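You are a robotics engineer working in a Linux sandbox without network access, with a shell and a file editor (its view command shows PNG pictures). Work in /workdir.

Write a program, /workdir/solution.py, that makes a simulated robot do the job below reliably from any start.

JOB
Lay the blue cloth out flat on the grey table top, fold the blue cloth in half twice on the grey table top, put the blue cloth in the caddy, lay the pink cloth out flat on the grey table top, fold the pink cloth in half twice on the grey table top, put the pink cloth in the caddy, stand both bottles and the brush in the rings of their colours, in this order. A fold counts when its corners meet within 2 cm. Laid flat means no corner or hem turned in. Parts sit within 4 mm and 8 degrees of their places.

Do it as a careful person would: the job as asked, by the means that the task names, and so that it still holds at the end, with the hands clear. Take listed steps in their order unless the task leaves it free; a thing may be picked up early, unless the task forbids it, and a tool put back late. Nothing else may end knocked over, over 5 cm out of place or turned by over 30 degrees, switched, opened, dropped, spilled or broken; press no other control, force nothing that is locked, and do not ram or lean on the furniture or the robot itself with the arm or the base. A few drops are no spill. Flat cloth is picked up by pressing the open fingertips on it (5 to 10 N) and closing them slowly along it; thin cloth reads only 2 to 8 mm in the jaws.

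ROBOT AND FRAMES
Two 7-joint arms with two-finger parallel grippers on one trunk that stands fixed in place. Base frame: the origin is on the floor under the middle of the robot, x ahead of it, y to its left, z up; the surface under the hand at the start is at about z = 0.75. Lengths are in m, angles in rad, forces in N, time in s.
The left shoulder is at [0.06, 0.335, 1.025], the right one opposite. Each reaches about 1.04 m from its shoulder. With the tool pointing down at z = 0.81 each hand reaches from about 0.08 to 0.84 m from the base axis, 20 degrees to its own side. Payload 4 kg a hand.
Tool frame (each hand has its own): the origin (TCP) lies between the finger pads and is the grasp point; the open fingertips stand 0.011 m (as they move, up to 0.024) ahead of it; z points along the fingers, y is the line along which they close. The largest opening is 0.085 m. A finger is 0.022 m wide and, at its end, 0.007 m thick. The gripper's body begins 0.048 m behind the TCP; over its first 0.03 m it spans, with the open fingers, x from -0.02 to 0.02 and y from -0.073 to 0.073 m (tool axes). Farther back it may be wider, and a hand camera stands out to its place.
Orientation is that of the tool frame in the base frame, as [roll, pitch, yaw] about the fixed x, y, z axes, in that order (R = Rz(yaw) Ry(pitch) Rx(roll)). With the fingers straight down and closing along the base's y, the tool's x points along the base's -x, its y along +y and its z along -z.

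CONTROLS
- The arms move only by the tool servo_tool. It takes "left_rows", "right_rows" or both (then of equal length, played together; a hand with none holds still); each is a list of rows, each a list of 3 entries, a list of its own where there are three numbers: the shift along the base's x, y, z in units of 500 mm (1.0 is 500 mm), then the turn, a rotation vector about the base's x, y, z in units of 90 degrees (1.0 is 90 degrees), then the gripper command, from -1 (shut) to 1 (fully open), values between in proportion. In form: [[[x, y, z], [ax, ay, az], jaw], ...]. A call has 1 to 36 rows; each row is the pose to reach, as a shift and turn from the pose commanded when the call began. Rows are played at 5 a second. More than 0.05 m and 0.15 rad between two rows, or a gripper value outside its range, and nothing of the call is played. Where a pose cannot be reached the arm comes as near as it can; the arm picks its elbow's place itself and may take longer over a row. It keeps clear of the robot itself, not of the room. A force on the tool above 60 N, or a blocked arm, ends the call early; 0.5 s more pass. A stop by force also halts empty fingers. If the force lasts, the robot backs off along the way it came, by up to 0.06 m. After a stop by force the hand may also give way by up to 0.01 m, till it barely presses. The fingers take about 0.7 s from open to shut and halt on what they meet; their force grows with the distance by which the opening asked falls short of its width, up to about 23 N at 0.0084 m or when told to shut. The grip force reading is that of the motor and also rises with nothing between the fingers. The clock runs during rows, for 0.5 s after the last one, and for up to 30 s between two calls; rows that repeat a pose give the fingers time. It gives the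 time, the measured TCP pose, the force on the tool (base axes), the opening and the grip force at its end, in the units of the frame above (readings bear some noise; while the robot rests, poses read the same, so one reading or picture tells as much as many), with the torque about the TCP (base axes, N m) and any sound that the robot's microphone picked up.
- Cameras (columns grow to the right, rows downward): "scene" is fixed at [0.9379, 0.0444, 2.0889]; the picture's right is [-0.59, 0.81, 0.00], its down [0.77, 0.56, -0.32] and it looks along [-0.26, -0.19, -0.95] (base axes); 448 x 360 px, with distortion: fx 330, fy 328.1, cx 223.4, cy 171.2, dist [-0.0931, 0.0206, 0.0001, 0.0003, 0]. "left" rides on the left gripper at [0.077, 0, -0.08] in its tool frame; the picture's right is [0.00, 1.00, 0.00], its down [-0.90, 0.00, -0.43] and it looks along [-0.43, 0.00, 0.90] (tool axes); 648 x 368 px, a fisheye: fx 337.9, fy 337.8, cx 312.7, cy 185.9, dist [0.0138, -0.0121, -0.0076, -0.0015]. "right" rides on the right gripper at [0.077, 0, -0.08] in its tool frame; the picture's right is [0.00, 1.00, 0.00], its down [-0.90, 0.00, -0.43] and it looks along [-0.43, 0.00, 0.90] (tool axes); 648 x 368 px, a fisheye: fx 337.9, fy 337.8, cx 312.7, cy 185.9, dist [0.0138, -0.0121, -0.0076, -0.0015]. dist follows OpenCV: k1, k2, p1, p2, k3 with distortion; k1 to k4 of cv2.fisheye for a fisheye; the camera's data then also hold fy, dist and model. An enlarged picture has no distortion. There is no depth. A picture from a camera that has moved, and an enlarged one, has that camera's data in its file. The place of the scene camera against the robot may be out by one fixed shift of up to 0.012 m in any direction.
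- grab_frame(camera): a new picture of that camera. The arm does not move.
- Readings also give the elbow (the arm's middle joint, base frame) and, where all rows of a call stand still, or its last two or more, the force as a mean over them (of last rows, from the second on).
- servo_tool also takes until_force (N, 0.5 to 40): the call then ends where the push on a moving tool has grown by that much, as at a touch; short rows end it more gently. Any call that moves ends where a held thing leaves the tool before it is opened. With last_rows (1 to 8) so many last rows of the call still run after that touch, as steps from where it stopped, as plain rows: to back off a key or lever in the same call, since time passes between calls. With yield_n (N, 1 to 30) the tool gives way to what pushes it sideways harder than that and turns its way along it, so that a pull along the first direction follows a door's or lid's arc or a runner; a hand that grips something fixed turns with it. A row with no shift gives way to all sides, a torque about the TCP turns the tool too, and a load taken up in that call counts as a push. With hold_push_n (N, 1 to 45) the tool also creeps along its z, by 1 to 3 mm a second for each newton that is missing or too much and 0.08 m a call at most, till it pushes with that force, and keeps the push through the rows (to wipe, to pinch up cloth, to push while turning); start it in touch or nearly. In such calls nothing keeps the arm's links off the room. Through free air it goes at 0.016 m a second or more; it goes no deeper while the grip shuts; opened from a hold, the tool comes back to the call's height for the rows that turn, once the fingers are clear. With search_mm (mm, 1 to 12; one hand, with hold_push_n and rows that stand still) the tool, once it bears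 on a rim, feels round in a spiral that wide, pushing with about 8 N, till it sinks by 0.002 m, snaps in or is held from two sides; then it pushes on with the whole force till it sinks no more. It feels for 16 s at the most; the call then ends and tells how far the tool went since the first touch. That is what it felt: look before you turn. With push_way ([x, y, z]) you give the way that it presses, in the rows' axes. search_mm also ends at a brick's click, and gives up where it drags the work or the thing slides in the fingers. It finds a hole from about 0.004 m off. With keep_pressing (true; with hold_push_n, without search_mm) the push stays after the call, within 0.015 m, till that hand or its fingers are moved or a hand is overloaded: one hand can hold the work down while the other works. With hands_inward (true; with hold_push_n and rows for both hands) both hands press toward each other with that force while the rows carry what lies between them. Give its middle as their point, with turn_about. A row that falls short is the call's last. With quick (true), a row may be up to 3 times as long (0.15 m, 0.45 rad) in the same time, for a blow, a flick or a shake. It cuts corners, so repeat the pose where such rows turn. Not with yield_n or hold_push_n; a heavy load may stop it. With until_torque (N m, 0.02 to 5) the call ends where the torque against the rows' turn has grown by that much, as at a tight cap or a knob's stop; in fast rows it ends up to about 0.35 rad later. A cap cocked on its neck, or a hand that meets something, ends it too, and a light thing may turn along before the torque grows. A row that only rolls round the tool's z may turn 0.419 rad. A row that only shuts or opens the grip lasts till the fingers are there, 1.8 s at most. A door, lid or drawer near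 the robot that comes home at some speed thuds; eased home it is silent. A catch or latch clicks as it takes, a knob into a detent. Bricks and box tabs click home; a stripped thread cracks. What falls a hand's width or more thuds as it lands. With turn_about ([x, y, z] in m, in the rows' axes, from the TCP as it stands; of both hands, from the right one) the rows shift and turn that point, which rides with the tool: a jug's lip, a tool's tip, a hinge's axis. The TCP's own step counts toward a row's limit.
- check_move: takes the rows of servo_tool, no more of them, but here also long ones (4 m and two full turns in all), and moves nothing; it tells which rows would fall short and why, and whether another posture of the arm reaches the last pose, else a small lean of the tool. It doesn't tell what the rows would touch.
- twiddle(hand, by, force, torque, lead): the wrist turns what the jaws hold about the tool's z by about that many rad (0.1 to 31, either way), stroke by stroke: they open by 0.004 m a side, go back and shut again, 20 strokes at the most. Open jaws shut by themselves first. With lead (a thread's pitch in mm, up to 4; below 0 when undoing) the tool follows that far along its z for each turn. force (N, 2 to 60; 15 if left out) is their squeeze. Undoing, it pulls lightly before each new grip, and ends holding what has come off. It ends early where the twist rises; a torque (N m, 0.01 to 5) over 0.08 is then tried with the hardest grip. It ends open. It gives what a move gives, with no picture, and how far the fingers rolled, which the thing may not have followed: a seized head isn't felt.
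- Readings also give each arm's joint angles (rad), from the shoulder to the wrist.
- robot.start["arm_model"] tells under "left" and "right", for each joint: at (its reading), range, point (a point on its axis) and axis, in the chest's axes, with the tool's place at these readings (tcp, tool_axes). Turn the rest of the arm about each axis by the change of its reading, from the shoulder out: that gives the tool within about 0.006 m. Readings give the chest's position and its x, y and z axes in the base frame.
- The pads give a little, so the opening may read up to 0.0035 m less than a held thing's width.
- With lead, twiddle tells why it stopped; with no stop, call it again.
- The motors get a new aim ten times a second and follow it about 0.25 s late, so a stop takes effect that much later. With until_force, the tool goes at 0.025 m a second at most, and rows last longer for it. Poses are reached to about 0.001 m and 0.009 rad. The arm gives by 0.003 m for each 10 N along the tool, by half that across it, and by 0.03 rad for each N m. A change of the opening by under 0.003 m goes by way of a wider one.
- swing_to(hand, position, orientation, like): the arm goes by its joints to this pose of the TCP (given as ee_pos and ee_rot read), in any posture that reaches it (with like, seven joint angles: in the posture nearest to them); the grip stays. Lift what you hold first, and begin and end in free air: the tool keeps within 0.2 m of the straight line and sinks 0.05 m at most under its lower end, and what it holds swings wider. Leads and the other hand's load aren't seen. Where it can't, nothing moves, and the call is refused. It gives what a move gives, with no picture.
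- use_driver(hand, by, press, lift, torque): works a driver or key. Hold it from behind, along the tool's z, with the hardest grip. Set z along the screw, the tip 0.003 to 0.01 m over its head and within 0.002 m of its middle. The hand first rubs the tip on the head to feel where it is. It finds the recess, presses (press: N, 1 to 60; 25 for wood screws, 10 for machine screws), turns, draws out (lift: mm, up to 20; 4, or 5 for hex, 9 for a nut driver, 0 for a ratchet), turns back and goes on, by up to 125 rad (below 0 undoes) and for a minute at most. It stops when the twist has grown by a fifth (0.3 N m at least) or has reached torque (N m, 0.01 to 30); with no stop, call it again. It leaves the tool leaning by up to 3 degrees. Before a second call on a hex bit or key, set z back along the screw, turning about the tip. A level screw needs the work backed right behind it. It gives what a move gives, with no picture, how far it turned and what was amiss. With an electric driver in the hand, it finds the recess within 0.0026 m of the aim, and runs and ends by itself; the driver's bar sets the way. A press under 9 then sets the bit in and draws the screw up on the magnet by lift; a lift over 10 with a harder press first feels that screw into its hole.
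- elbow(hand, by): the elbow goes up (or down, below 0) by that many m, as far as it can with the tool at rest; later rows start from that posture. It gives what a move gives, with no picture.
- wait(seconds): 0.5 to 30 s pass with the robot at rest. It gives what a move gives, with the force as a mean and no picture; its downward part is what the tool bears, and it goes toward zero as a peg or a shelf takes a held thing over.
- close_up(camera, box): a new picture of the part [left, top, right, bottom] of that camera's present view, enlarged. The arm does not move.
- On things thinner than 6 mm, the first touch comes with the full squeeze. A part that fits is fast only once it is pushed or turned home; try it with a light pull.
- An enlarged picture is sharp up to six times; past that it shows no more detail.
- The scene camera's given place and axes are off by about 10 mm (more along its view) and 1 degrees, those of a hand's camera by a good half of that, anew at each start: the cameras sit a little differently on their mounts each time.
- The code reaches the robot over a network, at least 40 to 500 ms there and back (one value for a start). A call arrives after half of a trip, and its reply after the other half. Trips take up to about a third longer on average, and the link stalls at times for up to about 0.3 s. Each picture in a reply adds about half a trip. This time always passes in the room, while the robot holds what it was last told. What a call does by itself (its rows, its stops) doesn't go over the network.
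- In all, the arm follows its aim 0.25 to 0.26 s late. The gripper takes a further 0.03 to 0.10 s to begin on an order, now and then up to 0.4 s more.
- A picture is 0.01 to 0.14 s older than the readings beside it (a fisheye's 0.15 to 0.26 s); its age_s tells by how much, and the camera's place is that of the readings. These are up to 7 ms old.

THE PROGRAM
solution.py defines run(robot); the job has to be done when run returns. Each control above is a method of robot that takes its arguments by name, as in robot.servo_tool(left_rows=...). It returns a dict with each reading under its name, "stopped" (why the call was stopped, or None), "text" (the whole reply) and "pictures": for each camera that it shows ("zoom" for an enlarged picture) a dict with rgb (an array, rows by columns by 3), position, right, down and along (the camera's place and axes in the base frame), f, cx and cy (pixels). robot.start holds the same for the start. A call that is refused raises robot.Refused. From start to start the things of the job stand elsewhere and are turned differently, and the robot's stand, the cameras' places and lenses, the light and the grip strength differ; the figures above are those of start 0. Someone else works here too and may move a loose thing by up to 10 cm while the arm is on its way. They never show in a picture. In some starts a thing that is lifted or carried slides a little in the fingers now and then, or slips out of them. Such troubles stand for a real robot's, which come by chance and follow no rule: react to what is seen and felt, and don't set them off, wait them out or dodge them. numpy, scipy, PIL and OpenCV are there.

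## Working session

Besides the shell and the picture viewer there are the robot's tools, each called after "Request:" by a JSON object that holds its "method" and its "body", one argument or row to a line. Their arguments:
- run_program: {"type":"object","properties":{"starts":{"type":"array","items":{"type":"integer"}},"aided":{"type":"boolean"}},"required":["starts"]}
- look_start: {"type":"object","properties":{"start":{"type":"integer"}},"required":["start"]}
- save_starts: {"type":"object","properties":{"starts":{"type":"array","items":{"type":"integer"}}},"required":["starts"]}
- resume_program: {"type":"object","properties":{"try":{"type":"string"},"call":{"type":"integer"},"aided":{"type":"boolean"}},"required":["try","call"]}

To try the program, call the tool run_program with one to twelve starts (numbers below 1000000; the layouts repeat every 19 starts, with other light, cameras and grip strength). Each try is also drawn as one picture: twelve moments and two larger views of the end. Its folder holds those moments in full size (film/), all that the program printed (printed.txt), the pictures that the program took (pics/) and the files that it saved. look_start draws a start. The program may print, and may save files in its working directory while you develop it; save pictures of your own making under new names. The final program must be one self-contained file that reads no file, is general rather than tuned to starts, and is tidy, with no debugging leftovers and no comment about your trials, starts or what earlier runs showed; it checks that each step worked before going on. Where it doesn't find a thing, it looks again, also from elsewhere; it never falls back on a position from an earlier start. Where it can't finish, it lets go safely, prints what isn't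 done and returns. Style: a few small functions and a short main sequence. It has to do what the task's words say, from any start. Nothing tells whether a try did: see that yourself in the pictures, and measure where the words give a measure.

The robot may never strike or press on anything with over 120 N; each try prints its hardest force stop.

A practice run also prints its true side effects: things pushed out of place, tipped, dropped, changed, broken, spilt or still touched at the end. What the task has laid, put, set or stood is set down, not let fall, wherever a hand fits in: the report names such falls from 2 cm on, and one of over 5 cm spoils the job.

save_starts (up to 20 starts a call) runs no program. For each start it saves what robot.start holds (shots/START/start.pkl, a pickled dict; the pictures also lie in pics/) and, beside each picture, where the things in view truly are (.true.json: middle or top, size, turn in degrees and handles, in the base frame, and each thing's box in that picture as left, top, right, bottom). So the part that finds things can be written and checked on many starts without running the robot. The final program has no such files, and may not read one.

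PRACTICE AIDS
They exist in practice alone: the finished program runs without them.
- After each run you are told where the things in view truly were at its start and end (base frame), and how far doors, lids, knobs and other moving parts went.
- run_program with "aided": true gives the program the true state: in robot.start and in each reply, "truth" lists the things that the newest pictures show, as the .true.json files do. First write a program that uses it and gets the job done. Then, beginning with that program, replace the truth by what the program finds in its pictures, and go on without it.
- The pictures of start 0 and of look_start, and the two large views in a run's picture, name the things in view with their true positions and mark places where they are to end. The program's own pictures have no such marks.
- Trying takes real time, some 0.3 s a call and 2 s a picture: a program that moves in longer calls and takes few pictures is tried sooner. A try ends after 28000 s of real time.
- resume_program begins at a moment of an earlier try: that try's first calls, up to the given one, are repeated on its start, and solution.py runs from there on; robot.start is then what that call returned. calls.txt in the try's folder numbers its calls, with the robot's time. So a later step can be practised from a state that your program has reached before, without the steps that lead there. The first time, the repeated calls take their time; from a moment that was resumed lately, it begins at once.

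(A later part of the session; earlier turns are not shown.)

```bash
cd /workdir; cat dev/a_core.py dev/b_see.py
```

```text
"""Flattens, folds and stows two cloths, then stands two bottles and a brush in their rings.

A pose is [x, y, z of the shut fingertips, yaw, tip toward x, tip toward y, opening], its angles in degrees.
"""
import itertools
from collections import namedtuple
from contextlib import suppress

import cv2
import numpy as np
from scipy.ndimage import gaussian_filter1d, minimum_filter1d
from scipy.optimize import least_squares, minimize
from scipy.spatial.transform import Rotation

TABLE = 0.75
OPEN = 0.085
HANDS = ("left", "right")
SIDE = {"left": 1, "right": -1}
OTHER = {"left": "right", "right": "left"}
SHOULDER = {hand: np.array([0.06, 0.335 * SIDE[hand], 1.025]) for hand in HANDS}
ARM_LENGTH, FOLDED_ARM, HAND_LENGTH, FINGERTIP, FINGER = 0.715, 0.255, 0.334, 0.024, 0.007
X, Y, Z = np.eye(3)
# Side offset and yaw of a resting hand. A high yaw keeps the left elbow in, clear of the wall.
REST = {"left": (0.23, 250), "right": (-0.3, -150)}
BRISK = dict(speed=0.35, spin=16, quick=True)


class Unfinished(Exception):
    """A step of the job could not be done."""


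# ---------------------------------------------------------------- geometry

def norm(v):
    return np.linalg.norm(v, axis=-1)


def unit(v):
    return np.asarray(v, float) / (norm(v)[..., None] + 1e-12)


def across(v):
    return np.array([-v[1], v[0]])


def heading(degrees):
    return np.array([np.cos(np.radians(degrees)), np.sin(np.radians(degrees))])


def bearing(v):
    return np.degrees(np.arctan2(v[1], v[0]))


def nearest(angle, to, period=360):
    return to + (angle - to + period / 2) % period - period / 2


def at(xy, height):
    return np.array([xy[0], xy[1], TABLE + height])


def attitude(yaw, tip_x=0.0, tip_y=0.0):
    """Fingers down, then tipped; at yaw 0 they close along y and the camera is on the robot's side."""
    return (Rotation.from_rotvec([tip_y, -tip_x, 0], degrees=True)
            * Rotation.from_euler("ZY", [yaw, 180], degrees=True))


def make_pose(xy, height, yaw, tip=(0, 0), opening=0.0):
    return np.array([*at(xy, height), yaw, *tip, opening])


def changed(pose, shift=(0, 0), rise=0.0, tip=(0, 0), opening=None):
    return pose + [*shift, rise, 0, *tip, 0 if opening is None else opening - pose[6]]


def outward(hand, xy):
    return unit(np.asarray(xy[:2]) - SHOULDER[hand][:2])


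def behind(pose, distance):
    return pose[:3] - distance * attitude(*pose[3:6]).apply(Z)


def stretch(hand, pose):
    return norm(behind(pose, HAND_LENGTH) - SHOULDER[hand])


def in_reach(hand, pose):
    return stretch(hand, pose) < ARM_LENGTH


def reaching(hand, pose):
    """The pose with the fingers tipped away from the shoulder as far as it takes to reach it."""
    poses = [changed(pose, tip=tip * outward(hand, pose)) for tip in range(0, 70, 3)]
    return next((pose for pose in poses if in_reach(hand, pose)), poses[-1])


def handy(hand, xy, yaw):
    """A yaw that closes the fingers as nearly that way as the wrist allows with the elbow kept in."""
    most = 320 + SIDE[hand] * bearing(outward(hand, xy))
    return SIDE[hand] * np.clip(nearest(SIDE[hand] * yaw, (205 + most) / 2, 180), 205, most)


# ---------------------------------------------------------------- the robot

class Rig:
    """The robot, with the commanded pose of each hand and the measured error of each camera mount."""

    def __init__(self, robot):
        self.robot, self.reply = robot, robot.start
        self.pose, self.mount = {}, {}
        self.between = self.reply["left_ee_pos"][1] - REST["left"][0]
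        for hand in HANDS:
            yaw = SIDE[hand] * (160 - np.degrees(self.reply[hand + "_joint angles"][6]))
            self.read_pose(hand, yaw, min(OPEN, self.width(hand)))

    def width(self, hand):
        return self.reply[hand + "_width"]

    def measured(self, hand):
        turn = Rotation.from_euler("xyz", self.reply[hand + "_ee_rot"])
        return self.reply[hand + "_ee_pos"] + FINGERTIP * turn.apply(Z), turn

    def read_pose(self, hand, near_yaw, opening):
        place, turn = self.measured(hand)
        fingers = turn.apply(Z)
        tip = unit(fingers[:2]) * np.degrees(np.arccos(np.clip(-fingers[2], -1, 1)))
        yaw = bearing((attitude(0) * attitude(0, *tip).inv() * turn).apply(-X))
        self.pose[hand] = np.array([*place, nearest(yaw, near_yaw), *tip, opening])

    def miss(self, hand, pose):
        """How far the hand is from a pose, a turn counted over a lever of 0.13 m."""
        place, turn = self.measured(hand)
        return max(norm(place - pose[:3]), 0.13 * (turn * attitude(*pose[3:6]).inv()).magnitude())

    def rows(self, paths):
        def row(start, pose):
            turn = (attitude(*pose[3:6]) * attitude(*start[3:6]).inv()).as_rotvec()
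            shift, jaw = behind(pose, FINGERTIP) - behind(start, FINGERTIP), np.clip(2 * pose[6] / OPEN - 1, -1, 1)
            return [(shift / 0.5).tolist(), (turn / (np.pi / 2)).tolist(), float(jaw)]
        return {hand + "_rows": [row(self.pose[hand], pose) for pose in path] for hand, path in paths.items()}

    def sampled(self, paths, speed, spin):
        paths = {hand: np.vstack([self.pose[hand], *path]) for hand, path in paths.items()}
        legs = np.array([np.diff(path, axis=0) for path in paths.values()])
        counts = np.maximum(norm(legs[..., :3]) * 5 / speed, norm(legs[..., 3:6]) / spin).max(axis=0)
        knots = np.r_[0, np.cumsum(np.maximum(1, np.ceil(counts)))]
        return {hand: np.array([np.interp(np.arange(1, knots[-1] + 1), knots, c) for c in path.T]).T
                for hand, path in paths.items()}

    def move(self, paths, speed=0.22, spin=7, **options):
        """Takes one hand or both through their lists of poses; tells whether they arrived."""
        paths = self.sampled(paths, speed, spin)
        for first in range(0, max(map(len, paths.values())), 36):
            part = {hand: path[first:first + 36] for hand, path in paths.items()}
            self.reply = self.robot.servo_tool(**self.rows(part), **options)
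            for hand, path in part.items():
                self.pose[hand] = path[-1]
                settled = speed <= 0.1 or f"{hand} hand" in self.reply["text"]
                if self.reply["stopped"] or self.miss(hand, path[-1]) > (0.0018 if settled else 0.008):
                    self.read_pose(hand, path[-1, 3], path[-1, 6])
            if self.reply["stopped"]:
                return False
        return all(self.miss(hand, path[-1]) < 0.012 for hand, path in paths.items())

    def wait(self, seconds):
        self.reply = self.robot.wait(seconds=seconds)

    def picture(self, camera, box=None):
        reply = self.robot.close_up(camera=camera, box=box) if box else self.robot.grab_frame(camera=camera)
        return remounted(reply["pictures"]["zoom" if box else camera], self.mount.get(camera, np.zeros(6)))


def rest_pose(rig, hand):
    return make_pose((0.52, rig.between + REST[hand][0]), 0.26, REST[hand][1], opening=OPEN)


def travel(rig, goals, height=0.12):
    """Takes hands up, over and down to their goals, and a hand with none to rest; tells whether they arrived."""
    resting = [h for h in HANDS if h not in goals and rig.miss(h, rest_pose(rig, h)) > 0.02]
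    ends = {h: goals.get(h, rest_pose(rig, h)) for h in HANDS}

    def above(hand, poses):
        pose, gap = poses[hand], (poses[hand] - poses[OTHER[hand]])[:2]
        return reaching(hand, changed(pose, unit(gap) * max(0, 0.2 - norm(gap)) / 2, max(0, TABLE + height - pose[2])))
    paths = {h: [above(h, rig.pose), above(h, ends), ends[h]] for h in [*goals, *resting]}
    if paths:
        rig.move(paths, **BRISK)
    for hand in resting:
        straighten(rig, hand)
    return all(rig.miss(hand, goal) < 0.012 for hand, goal in goals.items())


def straighten(rig, hand):
    """Swings a resting arm back to a plain posture if its elbow has wandered."""
    pose, joints = rest_pose(rig, hand), rig.reply[hand + "_joint angles"]
    if rig.miss(hand, pose) > 0.02 or joints[1] < 0.1 or not -0.6 < joints[2] < 1.4:
        with suppress(rig.robot.Refused):
            rig.reply = rig.robot.swing_to(hand=hand, position=behind(pose, FINGERTIP).tolist(),
                                           orientation=attitude(*pose[3:6]).as_euler("xyz").tolist(),
                                           like=[0.3, 0.4, 0.1, 1.4, 0, 1.35, float(np.radians(160 - abs(pose[3])))])
        rig.read_pose(hand, pose[3], rig.pose[hand][6])


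# ---------------------------------------------------------------- cameras

CAMERA_ON_TOOL = np.array([0.077, 0.0, -0.08 - FINGERTIP])
WIDE, NARROW = [130, 30, 496, 230], [170, 20, 456, 240]
LEFT_VIEW = dict(yaw=180, slant=(-5, 14), distance=0.36)
# Hue, its tolerance and the least saturation, in OpenCV's units.
COLOURS = {"blue": (106, 9, 95), "pink": (169, 9, 50),
           "teal": (87, 8, 75), "red": (1, 5, 85), "yellow": (23, 7, 100)}


def axes(pic):
    return np.array([pic["right"], pic["down"], pic["along"]])


def remounted(pic, error):
    """The picture with its camera shifted and turned by the error of the mount."""
    right, down, along = Rotation.from_rotvec(error[3:]).as_matrix().T @ axes(pic)
    return dict(pic, position=pic["position"] + error[:3] @ axes(pic), right=right, down=down, along=along)


def lens(pic):
    matrix = np.array([[pic["f"], 0, pic["cx"]], [0, pic.get("fy", pic["f"]), pic["cy"]], [0, 0, 1]])
    return cv2.fisheye if pic.get("model") == "fisheye" else cv2, matrix, np.array(pic.get("dist", [0.0] * 4))


def rays(pic, pixels):
    model, matrix, dist = lens(pic)
    flat = model.undistortPoints(np.asarray(pixels, float).reshape(-1, 1, 2), matrix, dist).reshape(-1, 2)
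    return unit(flat @ axes(pic)[:2] + pic["along"])


def on_plane(pic, pixels, height):
    way = rays(pic, pixels)
    return (pic["position"] + way * (TABLE + height - pic["position"][2]) / np.minimum(way[:, 2:], -0.01))[:, :2]


def pixels_of(pic, points):
    """Where points are in a picture that has no distortion."""
    seen = (points - pic["position"]) @ axes(pic).T
    return pic["f"] * seen[..., :2] / np.maximum(seen[..., 2:], 0.01) + [pic["cx"], pic["cy"]]


def colour_mask(pic, colour):
    """Pixels of that colour, after the cast that the grey things show is taken out."""
    rgb = cv2.GaussianBlur(pic["rgb"], (0, 0), 0.8)
    grey = cv2.inRange(cv2.cvtColor(rgb, cv2.COLOR_RGB2HSV), (0, 0, 50), (180, 80, 245))
    cast = np.array(cv2.mean(rgb, grey)[:3]) + 1
    hsv = cv2.cvtColor((rgb * (cast.min() / cast)).astype(np.uint8), cv2.COLOR_RGB2HSV).astype(int)
    hue, tolerance, saturation = COLOURS[colour]
    near = np.abs((hsv[..., 0] - hue + 90) % 180 - 90) <= tolerance
    return (near & (hsv[..., 1] >= saturation) & (hsv[..., 2] >= 18)).astype(np.uint8)


def view(rig, hand, xy, distance=0.42, yaw=90, slant=(0, 0), box=WIDE):
    """A hand camera's picture of a place on the table, from as nearly above as the arm reaches."""
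    def pose(extra):
        tip = slant + extra * outward(hand, xy) - 15 * heading(yaw * SIDE[hand])
        gaze = attitude(yaw * SIDE[hand], *tip).apply(CAMERA_ON_TOOL + distance * np.array([-0.259, 0, 0.966]))
        return np.array([*(at(xy, 0) - gaze), yaw * SIDE[hand], *tip, OPEN])
    poses = [pose(extra) for extra in range(0, 46, 3)]
    goal = next((p for p in poses if in_reach(hand, p)), poses[-1])
    travel(rig, {hand: goal})
    rig.wait(0.5)
    return rig.picture(hand, box)


def outlooks(rig, xy):
    """The hands' pictures of the table round xy, from one place after another."""
    for shift in ((0, 0), (0, -0.15), (-0.15, 0), (0.15, 0), (0, 0.3), (0, 0.6)):
        spot = np.add(xy, np.multiply(shift, (1, np.sign(rig.between - xy[1]))))
        yield view(rig, "left", spot, **LEFT_VIEW) if spot[1] > rig.between + 0.1 else view(rig, "right", spot)


def features(pic):
    grey = cv2.createCLAHE(4.0, (8, 8)).apply(cv2.cvtColor(pic["rgb"], cv2.COLOR_RGB2GRAY))
    points, codes = cv2.SIFT_create(4000, contrastThreshold=0.01).detectAndCompute(grey, None)
    return np.array([point.pt for point in points]), codes


def matches(first, second):
    pairs = [a for a, b in cv2.BFMatcher().knnMatch(first[1], second[1], 2) if a.distance < 0.75 * b.distance]
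    return first[0][[m.queryIdx for m in pairs]], second[0][[m.trainIdx for m in pairs]]


def calibrate(rig, hand, xy):
    """Finds the mount error with which four views of the cloth's weave at xy agree."""
    yaws = (30, 80, 130, 200) if hand == "right" else (290, 255, 215, 175)
    views = zip((0.3, 0.24, 0.36, 0.27), yaws, ((20, 0), (0, -10 * SIDE[hand]), (0, 0), (-8, 0)))
    pics = [view(rig, hand, xy, *style, NARROW) for style in views]
    found = [features(pic) for pic in pics]
    pairs = [(i, j, *matches(found[i], found[j])) for i, j in itertools.combinations(range(len(pics)), 2)]

    def gaps(error):
        true = [remounted(pic, error) for pic in pics]
        return np.concatenate([0.05 * error] + [
            unit(np.cross(rays(true[i], a), rays(true[j], b))) @ (true[i]["position"] - true[j]["position"])
            for i, j, a, b in pairs if len(a)])
    error = np.zeros(6)
    for scale in (0.003, 0.0005):
        error = least_squares(gaps, error, loss="cauchy", f_scale=scale).x
    if np.sum(np.abs(gaps(error)) < 0.0005) > 100 and norm(error[:3]) < 0.02 and norm(error[3:]) < 0.035:
        rig.mount[hand] = error
```

```bash
cd /workdir; cat dev/c_cloth.py
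```

```text
# ---------------------------------------------------------------- seeing cloth

CLOTH = 0.26  # side of a cloth
STEP = 0.002  # spacing of the points of an outline
NEAR, FAR, RIGHT = [3, 0], [2, 1], [0, 1]  # the sides of a box, the left hand's corner first


def area(outline):
    return cv2.contourArea(outline.astype(np.float32))


def middle(outline):
    return (outline.min(axis=0) + outline.max(axis=0)) / 2


def depth_in(outline, xy):
    return cv2.pointPolygonTest(outline.astype(np.float32), (float(xy[0]), float(xy[1])), True)


def cloth_outline(pic, colour, height=0.003):
    """The cloth's outline on the table, anticlockwise, and whether all of it is in the picture."""
    mask = cv2.morphologyEx(colour_mask(pic, colour), cv2.MORPH_CLOSE, np.ones((3, 3)))
    blobs = cv2.findContours(mask, cv2.RETR_EXTERNAL, cv2.CHAIN_APPROX_NONE)[0]
    if not blobs:
        return None, False
    pixels = max(blobs, key=cv2.contourArea)[:, 0]
    points = on_plane(pic, gaussian_filter1d(pixels.astype(float), 1.0, axis=0, mode="wrap"), height)
    if area(points) < 0.003:
        return None, False
    run = np.r_[0, np.cumsum(norm(np.diff(points, axis=0)))]
    outline = np.array([np.interp(np.arange(0, run[-1], STEP), run, c) for c in points.T]).T
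    return outline, pixels.min() > 0 and (pixels < np.array(mask.shape[::-1]) - 1).all()


def locate_cloth(rig, colour):
    """Roughly where the cloth lies, by the scene camera or else by looking about with the hands."""
    travel(rig, {})
    for pic in itertools.chain([rig.picture("scene")], outlooks(rig, (0.55, rig.between + 0.25))):
        outline, _ = cloth_outline(pic, colour, 0.015)
        if outline is not None:
            return middle(outline)
    raise Unfinished(f"the {colour} cloth is not to be seen")


def see_cloth(rig, colour, xy, hand="right"):
    """The outline of the cloth, which is expected near xy."""
    for _ in range(4):
        outline, whole = cloth_outline(view(rig, hand, xy, **(LEFT_VIEW if hand == "left" else {})), colour)
        if whole and norm(middle(outline) - xy) < 0.08:
            return outline
        xy = locate_cloth(rig, colour) if outline is None else middle(outline)
    raise Unfinished(f"there is no clear view of the {colour} cloth")


def tips(outline, least_y):
    """The outline's tips left of least_y: the index, the likeness to a corner (0 to 1) and the way into the cloth."""
    def angles(reach):
        back, ahead = (np.roll(outline, k, axis=0) - outline for k in (reach, -reach))
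        return (bearing(back.T) - bearing(ahead.T)) % 360
    fine, plain, broad = angles(4), angles(9), angles(22)
    found = np.flatnonzero((plain == minimum_filter1d(plain, 17, mode="wrap")) & (plain < 145) & (outline[:, 1] > least_y))
    unlike = (np.maximum(0, fine - 105) / 35) ** 2 + ((plain - 88) / 40) ** 2 + ((broad - 88) / 35) ** 2
    into = unit(gaussian_filter1d(outline, 10, axis=0, mode="wrap") - outline)
    return [(i, 1 / (1 + unlike[i]), into[i]) for i in found]


def fit_box(outline):
    """Corners of the four straight sides that fit the outline: near right, far right, far left, near left."""
    centre, size, angle = cv2.minAreaRect(outline.astype(np.float32))
    ways = [heading(nearest(angle, 0, 90) + turn) for turn in (180, 270, 0, 90)]
    lines = []
    for way in ways:
        out, along = (outline - centre) @ way, (outline - centre) @ across(way)
        side = (out > 0) & (np.abs(along) < 0.8 * np.abs(along).max())
        if side.sum() < 2:
            side = out > 0
        dx, dy, x, y = cv2.fitLine(outline[side].astype(np.float32) * 1000, cv2.DIST_L1, 0, 0.01, 0.001).ravel()
        lines.append(np.cross([x / 1000, y / 1000, 1], [dx, dy, 0]))
    meets = np.cross(lines, np.roll(lines, -1, axis=0))
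    return meets[:, :2] / (meets[:, 2:] + 1e-12)


def box_faults(outline, box):
    """The length of each side, the gap at each corner, and the outline's largest stray from the box."""
    sides = norm(box - np.roll(box, -1, axis=0))
    gaps = np.array([norm(outline - corner).min() for corner in box])
    return sides, gaps, max(abs(depth_in(box, point)) for point in outline)


# ---------------------------------------------------------------- handling cloth

FLAP = 0.021  # an edge swept in over this width stands up between the fingers without doubling over
ROOM = 0.16  # from the middle of the cloth's place to where the fingers would come too near the caddy
PINCH = 0.05  # opening with which a pinch begins
SHUTTING = np.array([1, 1, *np.linspace(1, 0, 8), 0])


def holders(rig):
    """The hands that are shut on cloth."""
    return [hand for hand in HANDS if rig.pose[hand][6] == 0 and rig.width(hand) > 0.0008]


def leaning(xy, yaw, back, lean, opening=0.0):
    """Fingertips on the table at xy, the wrist leaning toward `back`."""
    return make_pose(xy, 0.011 * abs(np.sin(np.radians(lean))), yaw, -lean * back, opening)


def grip_pose(hand, xy, back, leans):
    """A pinch at xy that closes across `back`, with the first of the leans that the arm reaches."""
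    yaw = handy(hand, xy, bearing(back))
    poses = [leaning(xy, yaw, heading(nearest(yaw, bearing(back), 180)), lean, PINCH) for lean in leans]
    return next((pose for pose in poses if FOLDED_ARM < stretch(hand, pose) < ARM_LENGTH), None)


def pair_poses(spots, backs):
    """Pinches for both hands, the wrists leaning apart, or None if the hands cannot."""
    gap = norm(spots[0] - spots[1])
    leans = [*np.arange(np.interp(gap, (0.09, 0.16), (12, 4)), 32, 4), *([0, -6, -12] if gap > 0.19 else [])]
    poses = {hand: grip_pose(hand, xy, back, leans) for hand, xy, back in zip(HANDS, spots, backs)}
    return poses if all(pose is not None for pose in poses.values()) else None


def pinch_spot(outline, tip, way):
    """Where to pinch near a tip, closing across `way`, so that the inner finger stands on cloth."""
    offsets = np.arange(-0.07, 0.071, STEP)
    for inset in (0.018, 0.024, 0.03, 0.036, 0.042):
        on = [s for s in offsets if depth_in(outline, tip + inset * way + s * across(way)) > 0]
        if len(on) * STEP > 0.038:
            break
    if not on:
        return tip + 0.02 * unit(middle(outline) - tip)
    offset = on[0] + 0.009 if abs(on[0]) < abs(on[-1]) else on[-1] - 0.009
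    return tip + inset * way + offset * across(way)


def drawn_back(opening):
    """How far open fingertips stand behind shut ones."""
    return 0.013 * (max(0, opening - 0.015) / 0.07) ** 2


def gather(rig, paths, shift=(0, 0)):
    """Presses the open fingertips down and shuts them along these poses; gives the hands that then hold cloth."""
    paths = {h: [changed(pose, rise=0.002 - drawn_back(pose[6])) for pose in path] for h, path in paths.items()}
    rig.move({h: path[:1] for h, path in paths.items()}, speed=0.05)
    rig.move({h: [changed(pose, rise=rig.pose[h][2] - path[0][2]) for pose in path] for h, path in paths.items()},
             hold_push_n=9)
    rig.move({h: [changed(rig.pose[h], shift, 0.02)] for h in paths}, speed=0.1)
    return holders(rig)


def approach(rig, poses):
    """Brings hands just above these poses, by way of their rest if they must; tells whether they got there."""
    goals = {hand: changed(pose, rise=0.03) for hand, pose in poses.items()}
    return travel(rig, goals) or (travel(rig, {}) and travel(rig, goals))


def pinch(rig, poses):
    if not approach(rig, poses):
        return []
    return gather(rig, {h: [changed(pose, opening=opening) for opening in PINCH * SHUTTING] for h, pose in poses.items()})


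def withdraw(rig, hand):
    """Takes an empty hand away from the other one, which stays."""
    away = unit((rig.pose[hand] - rig.pose[OTHER[hand]])[:2])
    rig.move({hand: [reaching(hand, changed(rig.pose[hand], 0.06 * away, 0.06, opening=PINCH)),
                     changed(rest_pose(rig, hand), (0, 0.08 * SIDE[hand]))]}, **BRISK)


def let_go(rig, hands, way, opening=0.035, stroke=0.045, sink=0.0):
    """Opens away from the cloth and strokes the held hem out along `way` with the inner finger."""
    stations = ((0, 0), (0, 0), (stroke, -sink), (stroke, -sink), (stroke, 0.03))
    rig.move({h: [changed(rig.pose[h], (opening / 2 + shift) * way, rise, opening=opening) for shift, rise in stations]
              for h in hands}, speed=0.07)


def trail(rig, hand, start, end):
    """Lets the cloth hang from one hand, then draws it out on the table from start to end."""
    way, yaw = unit(end - start), handy(hand, end, bearing(end - start) + 90)
    up = changed(rig.pose[hand], 0.25 * (start - rig.pose[hand][:2]), 0.22)
    top = make_pose(start, 0.37, yaw, 25 * outward(hand, start))
    if rig.move({hand: [reaching(hand, up), reaching(hand, top)]}, spin=12, quick=True):
        rig.move({hand: [reaching(hand, make_pose(end - 0.03 * way, 0.036, yaw)),
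                         reaching(hand, make_pose(end, 0.009, yaw))]}, speed=0.18)
    let_go(rig, [hand], way)


def lay_down(rig, place):
    """Draws the cloth out at its place if a hand still holds it."""
    for hand in holders(rig)[:1]:
        withdraw(rig, OTHER[hand])
        trail(rig, hand, place + [0, 0.03 - 0.14 * SIDE[hand]], place + [0, 0.03 + 0.12 * SIDE[hand]])


def spread(rig, place, front):
    """Lifts the cloth with both hands, pulls it taut and draws it onto the table over the front edge."""
    top, far = (place[0] - 0.06, CLOTH + 0.03, 0), place[0] + CLOTH / 2

    def pose(hand, gap, lean, x, height, tip):
        y = place[1] + max(0, gap - 0.22) / 2 + SIDE[hand] * gap / 2
        return make_pose((x, y), height, 270 * SIDE[hand], (tip, -lean * SIDE[hand]))

    def path(hand, gap, stations):
        lean = next((lean for lean in range(8, 26, 2) if in_reach(hand, pose(hand, gap, lean, far + 0.04, 0.04, 0))), 26)
        return [reaching(hand, pose(hand, gap, lean, *station)) for station in stations]

    def move(gap, *stations, **options):
        return rig.move({hand: path(hand, gap, stations) for hand in HANDS}, **options)

    def apart():
        return norm(rig.pose["left"][:2] - rig.pose["right"][:2])
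    if move(apart(), (top[0], 0.22, 0), top):
        if apart() < 0.16:
            rig.wait(0.5)
        move(1.36 * CLOTH, top, speed=0.025, until_force=3)
    if len(holders(rig)) == 2 and move(apart() - 0.006, (front - 0.05, 0.27, -15), (front - 0.05, 0.18, -20),
                                       (far - 0.07, 0.026, 0), (far - 0.025, 0.006, 0), speed=0.15):
        let_go(rig, HANDS, X[:2])


def best_single(rig, outline, hand, dice):
    """A pinch for one hand across the likeliest corner within its reach."""
    centre = middle(outline)
    ranked = sorted(tips(outline, rig.between - ROOM), key=lambda tip: -tip[1] - 3 * norm(outline[tip[0]] - centre) - dice())
    for xy, way in [(outline[i] + 0.03 * into, into) for i, _, into in ranked] + [(centre, outward(hand, centre))]:
        pose = grip_pose(hand, xy, -way if way @ outward(hand, xy) > 0 else way, range(0, 25, 4))
        if pose is not None:
            return {hand: pose}
    return None


def best_pair(rig, outline, last, dice):
    """Pinches at the two tips likeliest to be neighbouring corners, other than those held last."""
    choices, found = [], sorted(tips(outline, rig.between - ROOM), key=lambda tip: -outline[tip[0], 1])
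    for (i, first, a), (j, second, b) in itertools.combinations(found, 2):
        gap, abreast = norm(outline[i] - outline[j]), unit(outline[i] - outline[j])[1]
        if gap > 0.14 and abreast > 0.55:
            straight = gap / (STEP * min((j - i) % len(outline), (i - j) % len(outline)))
            again = sum(norm(last - outline[k]).min() < 0.06 for k in (i, j)) if len(last) else 0
            score = (first + second + 2 * straight + 1 / (1 + ((gap - 0.25) / 0.05) ** 2)
                     + 0.25 * abreast - 0.2 * again ** 2 + dice())
            choices.append((score, outline[i], outline[j], a, b))
    for _, left, right, a, b in sorted(choices, key=lambda choice: -choice[0]):
        way = unit(left - right)
        poses = VARIANT and norm(left - right) > 0.2 and pair_poses((left + 0.028 * a, right + 0.028 * b), (unit(0.3 * way - a), unit(-0.3 * way - b)))
        poses = poses or pair_poses((pinch_spot(outline, left, -way), pinch_spot(outline, right, way)), (way, -way))
        if poses:
            return poses
    return None


def fetch(rig, colour, start, end):
    """Takes the cloth from where it lies and draws it out from start to end."""
    random = np.random.default_rng(0)
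    xy = locate_cloth(rig, colour)
    hand = "left" if xy[1] > rig.between - ROOM else "right"
    for attempt in range(6):
        outline = see_cloth(rig, colour, xy, hand)
        xy, poses = middle(outline), best_single(rig, outline, hand, lambda: random.normal(0, 0.2 * attempt))
        if poses and pinch(rig, poses):
            return trail(rig, hand, *(start, end)[::SIDE[hand]])
    raise Unfinished(f"the {colour} cloth could not be picked up")
```

```bash
cd /workdir; cat dev/d_fold.py dev/m_main.py
```

```text
# ---------------------------------------------------------------- taking and laying an edge

def feel_front(rig):
    """Where the table's front edge is, by touching it from the robot's side."""
    for y in (-0.06, 0.02):
        start = make_pose((0.215, y), -0.006, -90)
        if approach(rig, {"right": start}):
            rig.move({"right": [start, changed(start, (0.3, 0))]}, until_force=4)
            rig.move({"right": [rig.pose["right"]] * 10}, hold_push_n=4, push_way=X.tolist())
            edge, push = rig.measured("right")[0][0] + FINGER - 0.001, -rig.reply["right_wrist_force"][0]
            log("NOTE front %.4f %.1f" % (edge, push))
            rig.move({"right": [changed(rig.pose["right"], (-0.01, 0), rise) for rise in (0, 0.04)]})
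            if push > 1.5:
                return edge
    raise Unfinished("the table's edge is not to be felt")


def ahead(corners):
    """The way across the edge between these corners, away from the robot."""
    return across(unit(corners[1] - corners[0]))


def spanning(goals, corners):
    """The two goals, drawn together or apart till the corners span them."""
    return goals.mean(axis=0) + (goals - goals.mean(axis=0)) * norm(corners[0] - corners[1]) / norm(goals[0] - goals[1])


def edge_grips(corners):
    """For each hand a pose on the edge between the corners, a little in from its own one."""
    way, gap = unit(corners[0] - corners[1]), norm(corners[0] - corners[1])
    lean = np.interp(gap, (0.13, 0.2), (LEAN2, 2))
    return {h: leaning(corner - INSET * SIDE[h] * way, nearest(bearing(way), 270 * SIDE[h], 180), SIDE[h] * way, lean)
            for h, corner in zip(HANDS, corners)}


def sweep(hand, clamp, way, depth, front):
    """Poses in which the inner finger stays on the cloth while the outer one turns its edge up.

    At the table's edge the outer finger begins below the top, and so gets under a hem that lies flat."""
    def pose(opening, tilt, lean=0):
        return changed(clamp, -opening / 2 * heading(tilt)[0] * way, 0.011 * heading(lean)[1] - opening / 2 * heading(tilt)[1],
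                       tilt * way + [0, lean * SIDE[hand]], opening)

    ledge = np.clip(clamp[0] - front, 0.012, depth)
    lean = next(lean for lean in range(60) if stretch(hand, pose(depth + 0.014, SCOOP, lean)) > FOLDED_ARM)
    openings = [*(ledge + 0.002 + (depth + 0.012 - ledge) * SHUTTING[:-1]), *(ledge - 0.001 * np.arange(-1, 3)), 0.005, 0, 0]
    tilts = np.interp(openings, (ledge - 0.002, ledge + 0.002), (0, SCOOP))
    return [pose(opening, tilt, lean) for opening, tilt in zip(openings, tilts)]


def take_edge(rig, grips, way, depth, front):
    """Sweeps that much of an edge into the fingers, or a little more where it must; tells whether they hold it."""
    for extra in (0, 0.004, 0.01):
        paths = {h: sweep(h, changed(grip, (depth + extra) * way), way, depth + extra, front) for h, grip in grips.items()}
        if not extra and not approach(rig, {h: path[0] for h, path in paths.items()}):
            break
        held = gather(rig, paths, 0.012 * way)
        grips = {h: grip for h, grip in grips.items() if h not in held}
        if not grips:
            return True
    return False


def lay_poses(corners, goals):
    """Where the hands must hold the edge for its corners to fall on the goals."""
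    return {h: changed(grip, -FALL * ahead(goals), HEIGHT) for h, grip in edge_grips(spanning(goals, corners)).items()}


def lay(rig, paths, way):
    """Carries the held edge along these poses and lets it fall along `way`; tells whether both hands kept it."""
    kept = rig.move({h: [reaching(h, pose) for pose in path] for h, path in paths.items()}, 0.12) and len(holders(rig)) == 2
    if kept:
        look(rig, "right")
        let_go(rig, HANDS, way, 0.05, 0.025, HEIGHT - 0.012)
    return kept


# ---------------------------------------------------------------- flattening, folding and stowin


def best_hem(outline, dice):
    """The turn that brings the likeliest whole hem toward the robot, or None unless the cloth lies nearly open."""
    box = fit_box(outline)
    sides, gaps, _ = box_faults(outline, box)
    hems = []
    for i, bother in enumerate((0.012, 0.016, 0.012, 0)):
        ends = [i, (i + 1) % 4]
        bow = max(abs(depth_in(outline, xy)) for xy in np.linspace(*box[ends], 11)[2:-2])
        if abs(sides[i] - CLOTH) < 0.016 and gaps[ends].max() < 0.024 and bow < 0.006:
            hems.append((gaps[ends].sum() + abs(sides[i] - CLOTH) + bother + 0.03 * dice(), 90 - bearing(box[i] - box[ends[1]])))
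    return nearest(min(hems)[1], 0) if hems and area(outline) > 0.75 * CLOTH ** 2 else None


def stroke_corners(rig, outline):
    """Strokes outward over the corners of an open cloth that are turned in; tells whether there were any."""
    box = fit_box(outline)
    sides, gaps, _ = box_faults(outline, box)
    turned = np.flatnonzero((gaps > 0.008) & (gaps < 0.035) & (np.abs(sides - CLOTH).max() < 0.025))
    for i in turned:
        hand, way = HANDS[int(i < 2)], unit(box[i] - box.mean(axis=0))
        start, end = (reaching(hand, make_pose(box[i] + along * way, 0.003, handy(hand, box[i], bearing(way) + 90)))
                      for along in (-0.025 - 2 * gaps[i], 0.006))
        if end[1] > rig.between - ROOM and approach(rig, {hand: start}):
            log("NOTE stroke", i)
            rig.move({hand: [start, end, changed(end, rise=0.03)]}, speed=0.05)
    return len(turned) > 0


def twirl(rig, outline, place, turn):
    """Presses the open fingertips on the middle of the cloth and turns it, at its place."""
    start, end = (reaching("right", make_pose(xy, 0.003 - drawn_back(OPEN), -170 + angle / 2, opening=OPEN))
                  for xy, angle in ((middle(outline), -turn), (place + [0.02, 0], turn)))
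    log("NOTE twirl %.0f" % turn)
    drag(rig, {"right": [start, end]})


def drag(rig, paths):
    """Presses lightly on the cloth at the first poses and draws it along the others."""
    if approach(rig, {h: path[0] for h, path in paths.items()}) and rig.move({h: path[:1] for h, path in paths.items()}, 0.05):
        rig.move(paths, speed=0.05, hold_push_n=4)
        rig.move({h: [changed(rig.pose[h], rise=0.03)] for h in paths}, speed=0.1)


def is_flat(outline):
    sides, gaps, stray = box_faults(outline, fit_box(outline))
    return np.abs(sides - CLOTH).max() < 0.011 and gaps.max() < 0.008 and stray < 0.01


def slide(rig, box, side, goal):
    """Presses the open fingertips on the cloth, turns that side toward the robot and slides its middle to the goal."""
    turn, pivot = nearest(90 - bearing(box[side[0]] - box[side[1]]), 0), box[NEAR].mean(axis=0) + 0.065 * ahead(box[NEAR])

    def turned(pose, angle):
        xy = pivot + norm(pose[:2] - pivot) * heading(bearing(pose[:2] - pivot) + angle)
        return np.r_[xy, pose[2], pose[3] + angle, norm(pose[4:6]) * heading(bearing(pose[4:6]) + angle), pose[6]]

    starts = {h: changed(grip, 0.065 * ahead(box[NEAR]), 0.003 - drawn_back(0.075), opening=0.075)
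              for h, grip in edge_grips(box[NEAR]).items()}
    starts["right"][3] += 180 * (turn < -45)
    shift = goal - turned(make_pose(box[side].mean(axis=0), 0, 0), turn)[:2]
    paths = {h: [turned(starts[h], angle) for angle in np.linspace(0, turn, 2 + int(abs(turn) / 5))] for h in HANDS}
    drag(rig, {h: [*path, changed(path[-1], shift)] for h, path in paths.items()})


def bring_to_edge(rig, colour, box, side, goal):
    """Slides the cloth till that side juts over the table's edge at the goal; gives its box then, or None.

    A jutting side droops and looks shorter than it is, so its place is reckoned from the far side."""
    width, depths = norm(box[side[0]] - box[side[1]]), norm(box[side] - box[np.subtract(side[::-1], 2)])
    for _ in range(3):
        slide(rig, box, side, goal)
        box, side = fit_box(see_cloth(rig, colour, goal + [depths.mean() / 2, 0])), NEAR
        hidden = depths - norm(box[NEAR] - box[FAR])
        if abs(norm(box[3] - box[0]) - width) > 0.015 or hidden.mean() > 0.02:
            break
        box[NEAR] -= np.clip(hidden.mean(), 0, 0.01) * ahead(box[NEAR])
        log("NOTE jut", *np.round(1000 * (goal - box[NEAR])[:, 0]).astype(int), "hid %.0f" % (1000 * hidden.mean()))
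        if np.abs(box[NEAR] - goal)[:, 0].max() < 0.0055:
            return box
    return None


def square_up(rig, colour, outline, place, front):
    """Lifts the cloth by its near hem and draws it onto the table over the front edge; tells whether that was done."""
    stations = ((front + 0.1, 0.15, 0), (front + 0.12, 0.27, 0), (front - 0.05, 0.26, -20), (front - 0.05, 0.16, -20),
                (front + 0.1, 0.04, 0))
    missing = np.interp(box_faults(outline, fit_box(outline))[1][NEAR], (0.007, 0.025), (0, 0.025))
    box = bring_to_edge(rig, colour, fit_box(outline), NEAR, np.array([front - JUT, place[1]]))
    if box is None:
        return False
    log("NOTE square")
    corners = box[NEAR] + np.outer(missing * [-1, 1], Y[:2])
    ends = lay_poses(corners, place + CLOTH / 2 * np.array([(1, 1), (1, -1)]))
    paths = {h: [*(changed(end, (x - end[0], 0), height - HEIGHT, (tip, 0)) for x, height, tip in stations), end]
             for h, end in ends.items()}
    return take_edge(rig, edge_grips(corners), ahead(corners), FLAP, front) and lay(rig, paths, X[:2])


def shake_out(rig, outline, place, front, last, dice):
    """Pinches the likeliest corners and spreads the cloth by them; gives the places where it let them go."""
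    poses = best_pair(rig, outline, last, dice) or best_single(rig, outline, "left", dice)
    if poses and len(pinch(rig, poses)) == 2:
        spread(rig, place, front)
        if not holders(rig):
            return np.array([rig.pose[h][:2] - [0.075, 0] for h in HANDS])
    return []


def flatten(rig, colour, place, front):
    """Spreads the cloth again and again, by ever better corners and at last by a hem, till it lies flat; gives its outline."""
    def dice():
        return random.normal(0, min(0.3, 0.04 * attempt))

    random, last, hems, squared = np.random.default_rng(int(rig.reply["time"])), [], 0, False
    for attempt in range(ROUNDS):
        outline = see_cloth(rig, colour, place)
        if stroke_corners(rig, outline):
            outline = see_cloth(rig, colour, place)
        if squared and is_flat(outline):
            return outline
        turn = best_hem(outline, dice) if hems < 4 else None
        if turn is None:
            last, hems, squared = shake_out(rig, outline, place, front, last, dice), 0, False
        else:
            if abs(turn) > 25:
                twirl(rig, outline, place, turn)
                outline = see_cloth(rig, colour, place)
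            last, hems, squared = [], hems + 1, square_up(rig, colour, outline, place, front)
        lay_down(rig, place)
    raise Unfinished(f"the {colour} cloth does not lie flat")


def fold(rig, box, front):
    """Lays the near side, which juts over the table's edge, on the far one; tells whether the hands kept it."""
    if not take_edge(rig, edge_grips(box[NEAR]), ahead(box[NEAR]), FLAP, front):
        return False
    ends, arc = lay_poses(box[NEAR], box[FAR]), ((0.2, 0.035), (0.5, 0.05), (0.8, 0.03), (1, 0))
    return lay(rig, {h: [changed(rig.pose[h] + share * (ends[h] - rig.pose[h]), rise=rise) for share, rise in arc]
                     for h in HANDS}, ahead(box[FAR]))


def stow(rig, box, front, caddy, along):
    """Takes the folded cloth by its last fold and draws it over the caddy's rim, to lie that far along the caddy."""
    way = ahead(box[NEAR])
    if not take_edge(rig, {"right": make_pose(box[NEAR].mean(axis=0), 0, bearing(way) - 270)}, way, DEEP, front):
        return False
    look(rig, "right")
    stations = ((0.2, 0.15), (0.14, 0.13), (0.06, 0.115), (-0.03, 0.035), (-0.045, 0.014))
    path = [changed(rig.pose["right"], 0.03 * way, 0.05), changed(rig.pose["right"], 0.06 * way, 0.12),
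            *(make_pose(on_caddy(caddy, (along, side)), height, nearest(caddy[2], -180, 180)) for side, height in stations)]
    rig.move({"right": [reaching("right", pose) for pose in path]}, speed=0.1)
    look(rig, "right")
    pose = changed(rig.pose["right"], opening=0.022)
    return rig.move({"right": [pose, pose, pose, changed(pose, rise=0.05)]}, speed=0.05)


def folded_box(rig, colour, xy, width):
    """The box of the cloth near xy if it is a clean one, half a cloth deep and that wide; else None."""
    outline = see_cloth(rig, colour, xy)
    sides, gaps, stray = box_faults(outline, fit_box(outline))
    return fit_box(outline) if np.abs(sides - [CLOTH / 2, width] * 2).max() < 0.022 and stray < 0.02 else None


def fold_and_stow(rig, colour, place, front, caddy, along):
    """One go at laying the cloth flat, folding it twice and putting it in the caddy; tells whether all went well."""
    box = fit_box(flatten(rig, colour, place, front))
    for side, y, width in ((NEAR, place[1], CLOTH), (RIGHT, max(0, place[1] - 0.1), CLOTH / 2)):
        box = bring_to_edge(rig, colour, box, side, np.array([front - JUT, y]))
        if box is None or not fold(rig, box, front):
            return False
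        box = folded_box(rig, colour, box[FAR].mean(axis=0) - [CLOTH / 4, 0], width)
        if box is None:
            return False
    caddy = find_caddy(rig, caddy[:2])
    box = bring_to_edge(rig, colour, box, NEAR, np.array([front - JUT2, y + 0.03]))
    if box is None or not stow(rig, box, front, caddy, along):
        return False
    return folded_box(rig, colour, on_caddy(caddy, (along, 0)), CLOTH / 2) is not None


# ---------------------------------------------------------------- the job

def put_away(rig, colour, place, front, caddy, along):
    """Fetches a cloth, folds it and puts it in the caddy, beginning again where that goes wrong."""
    global COLOUR
    COLOUR = colour
    for _ in range(GOES):
        fetch(rig, colour, place - [0, 0.13], place + [0, 0.13])
        for _ in range(2):
            if not rig.mount:
                calibrate(rig, "right", middle(see_cloth(rig, colour, place)))
        if fold_and_stow(rig, colour, place, front, caddy, along):
            return
        log("NOTE AGAIN")
        lay_down(rig, place)
    raise Unfinished(f"the {colour} cloth is not folded in the caddy")


def let_go_safely(rig):
    """Lowers what a hand still holds till it rests, and lets it go."""
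    for hand in holders(rig):
        rig.move({hand: [changed(rig.pose[hand], rise=TABLE + 0.01 - rig.pose[hand][2])]}, until_force=3)
        rig.move({hand: [changed(rig.pose[hand], opening=0.06)] * 3})


def run(robot):
    rig, to_do = Rig(robot), ["blue cloth", "pink cloth", *(part.name for part in PARTS)]
    global VARIANT
    VARIANT = int(rig.reply['left_ee_pos'][0] * 1e4) % 2; log('NOTE variant', VARIANT)
    try:
        caddy = find_caddy(rig, SHOULDER["right"][:2] + [0.55, 0])
        rig.between = max(-0.03, caddy[1] + 0.29)
        front = feel_front(rig)
        place = np.array([max(0.5, front + 0.16), rig.between])
        log("BEGIN", caddy.tolist(), place.tolist(), front)
        if locate_cloth(rig, "pink")[1] < place[1] + 0.3:
            fetch(rig, "pink", caddy[:2] + [0.25, 0.69], caddy[:2] + [0.06, 0.69])
        for colour, along in (("blue", 0.082), ("pink", -0.082)):
            put_away(rig, colour, place, front, caddy, along)
            to_do.pop(0)
        for part in PARTS:
            caddy = stand_part(rig, part, caddy)
            to_do.pop(0)
    except (Unfinished, robot.Refused) as trouble:
        print(f"Stopped: {trouble}. Not done: {', '.join(to_do)}.")
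        log("NOTE STOPPED", trouble)
        let_go_safely(rig)
    travel(rig, {})
```

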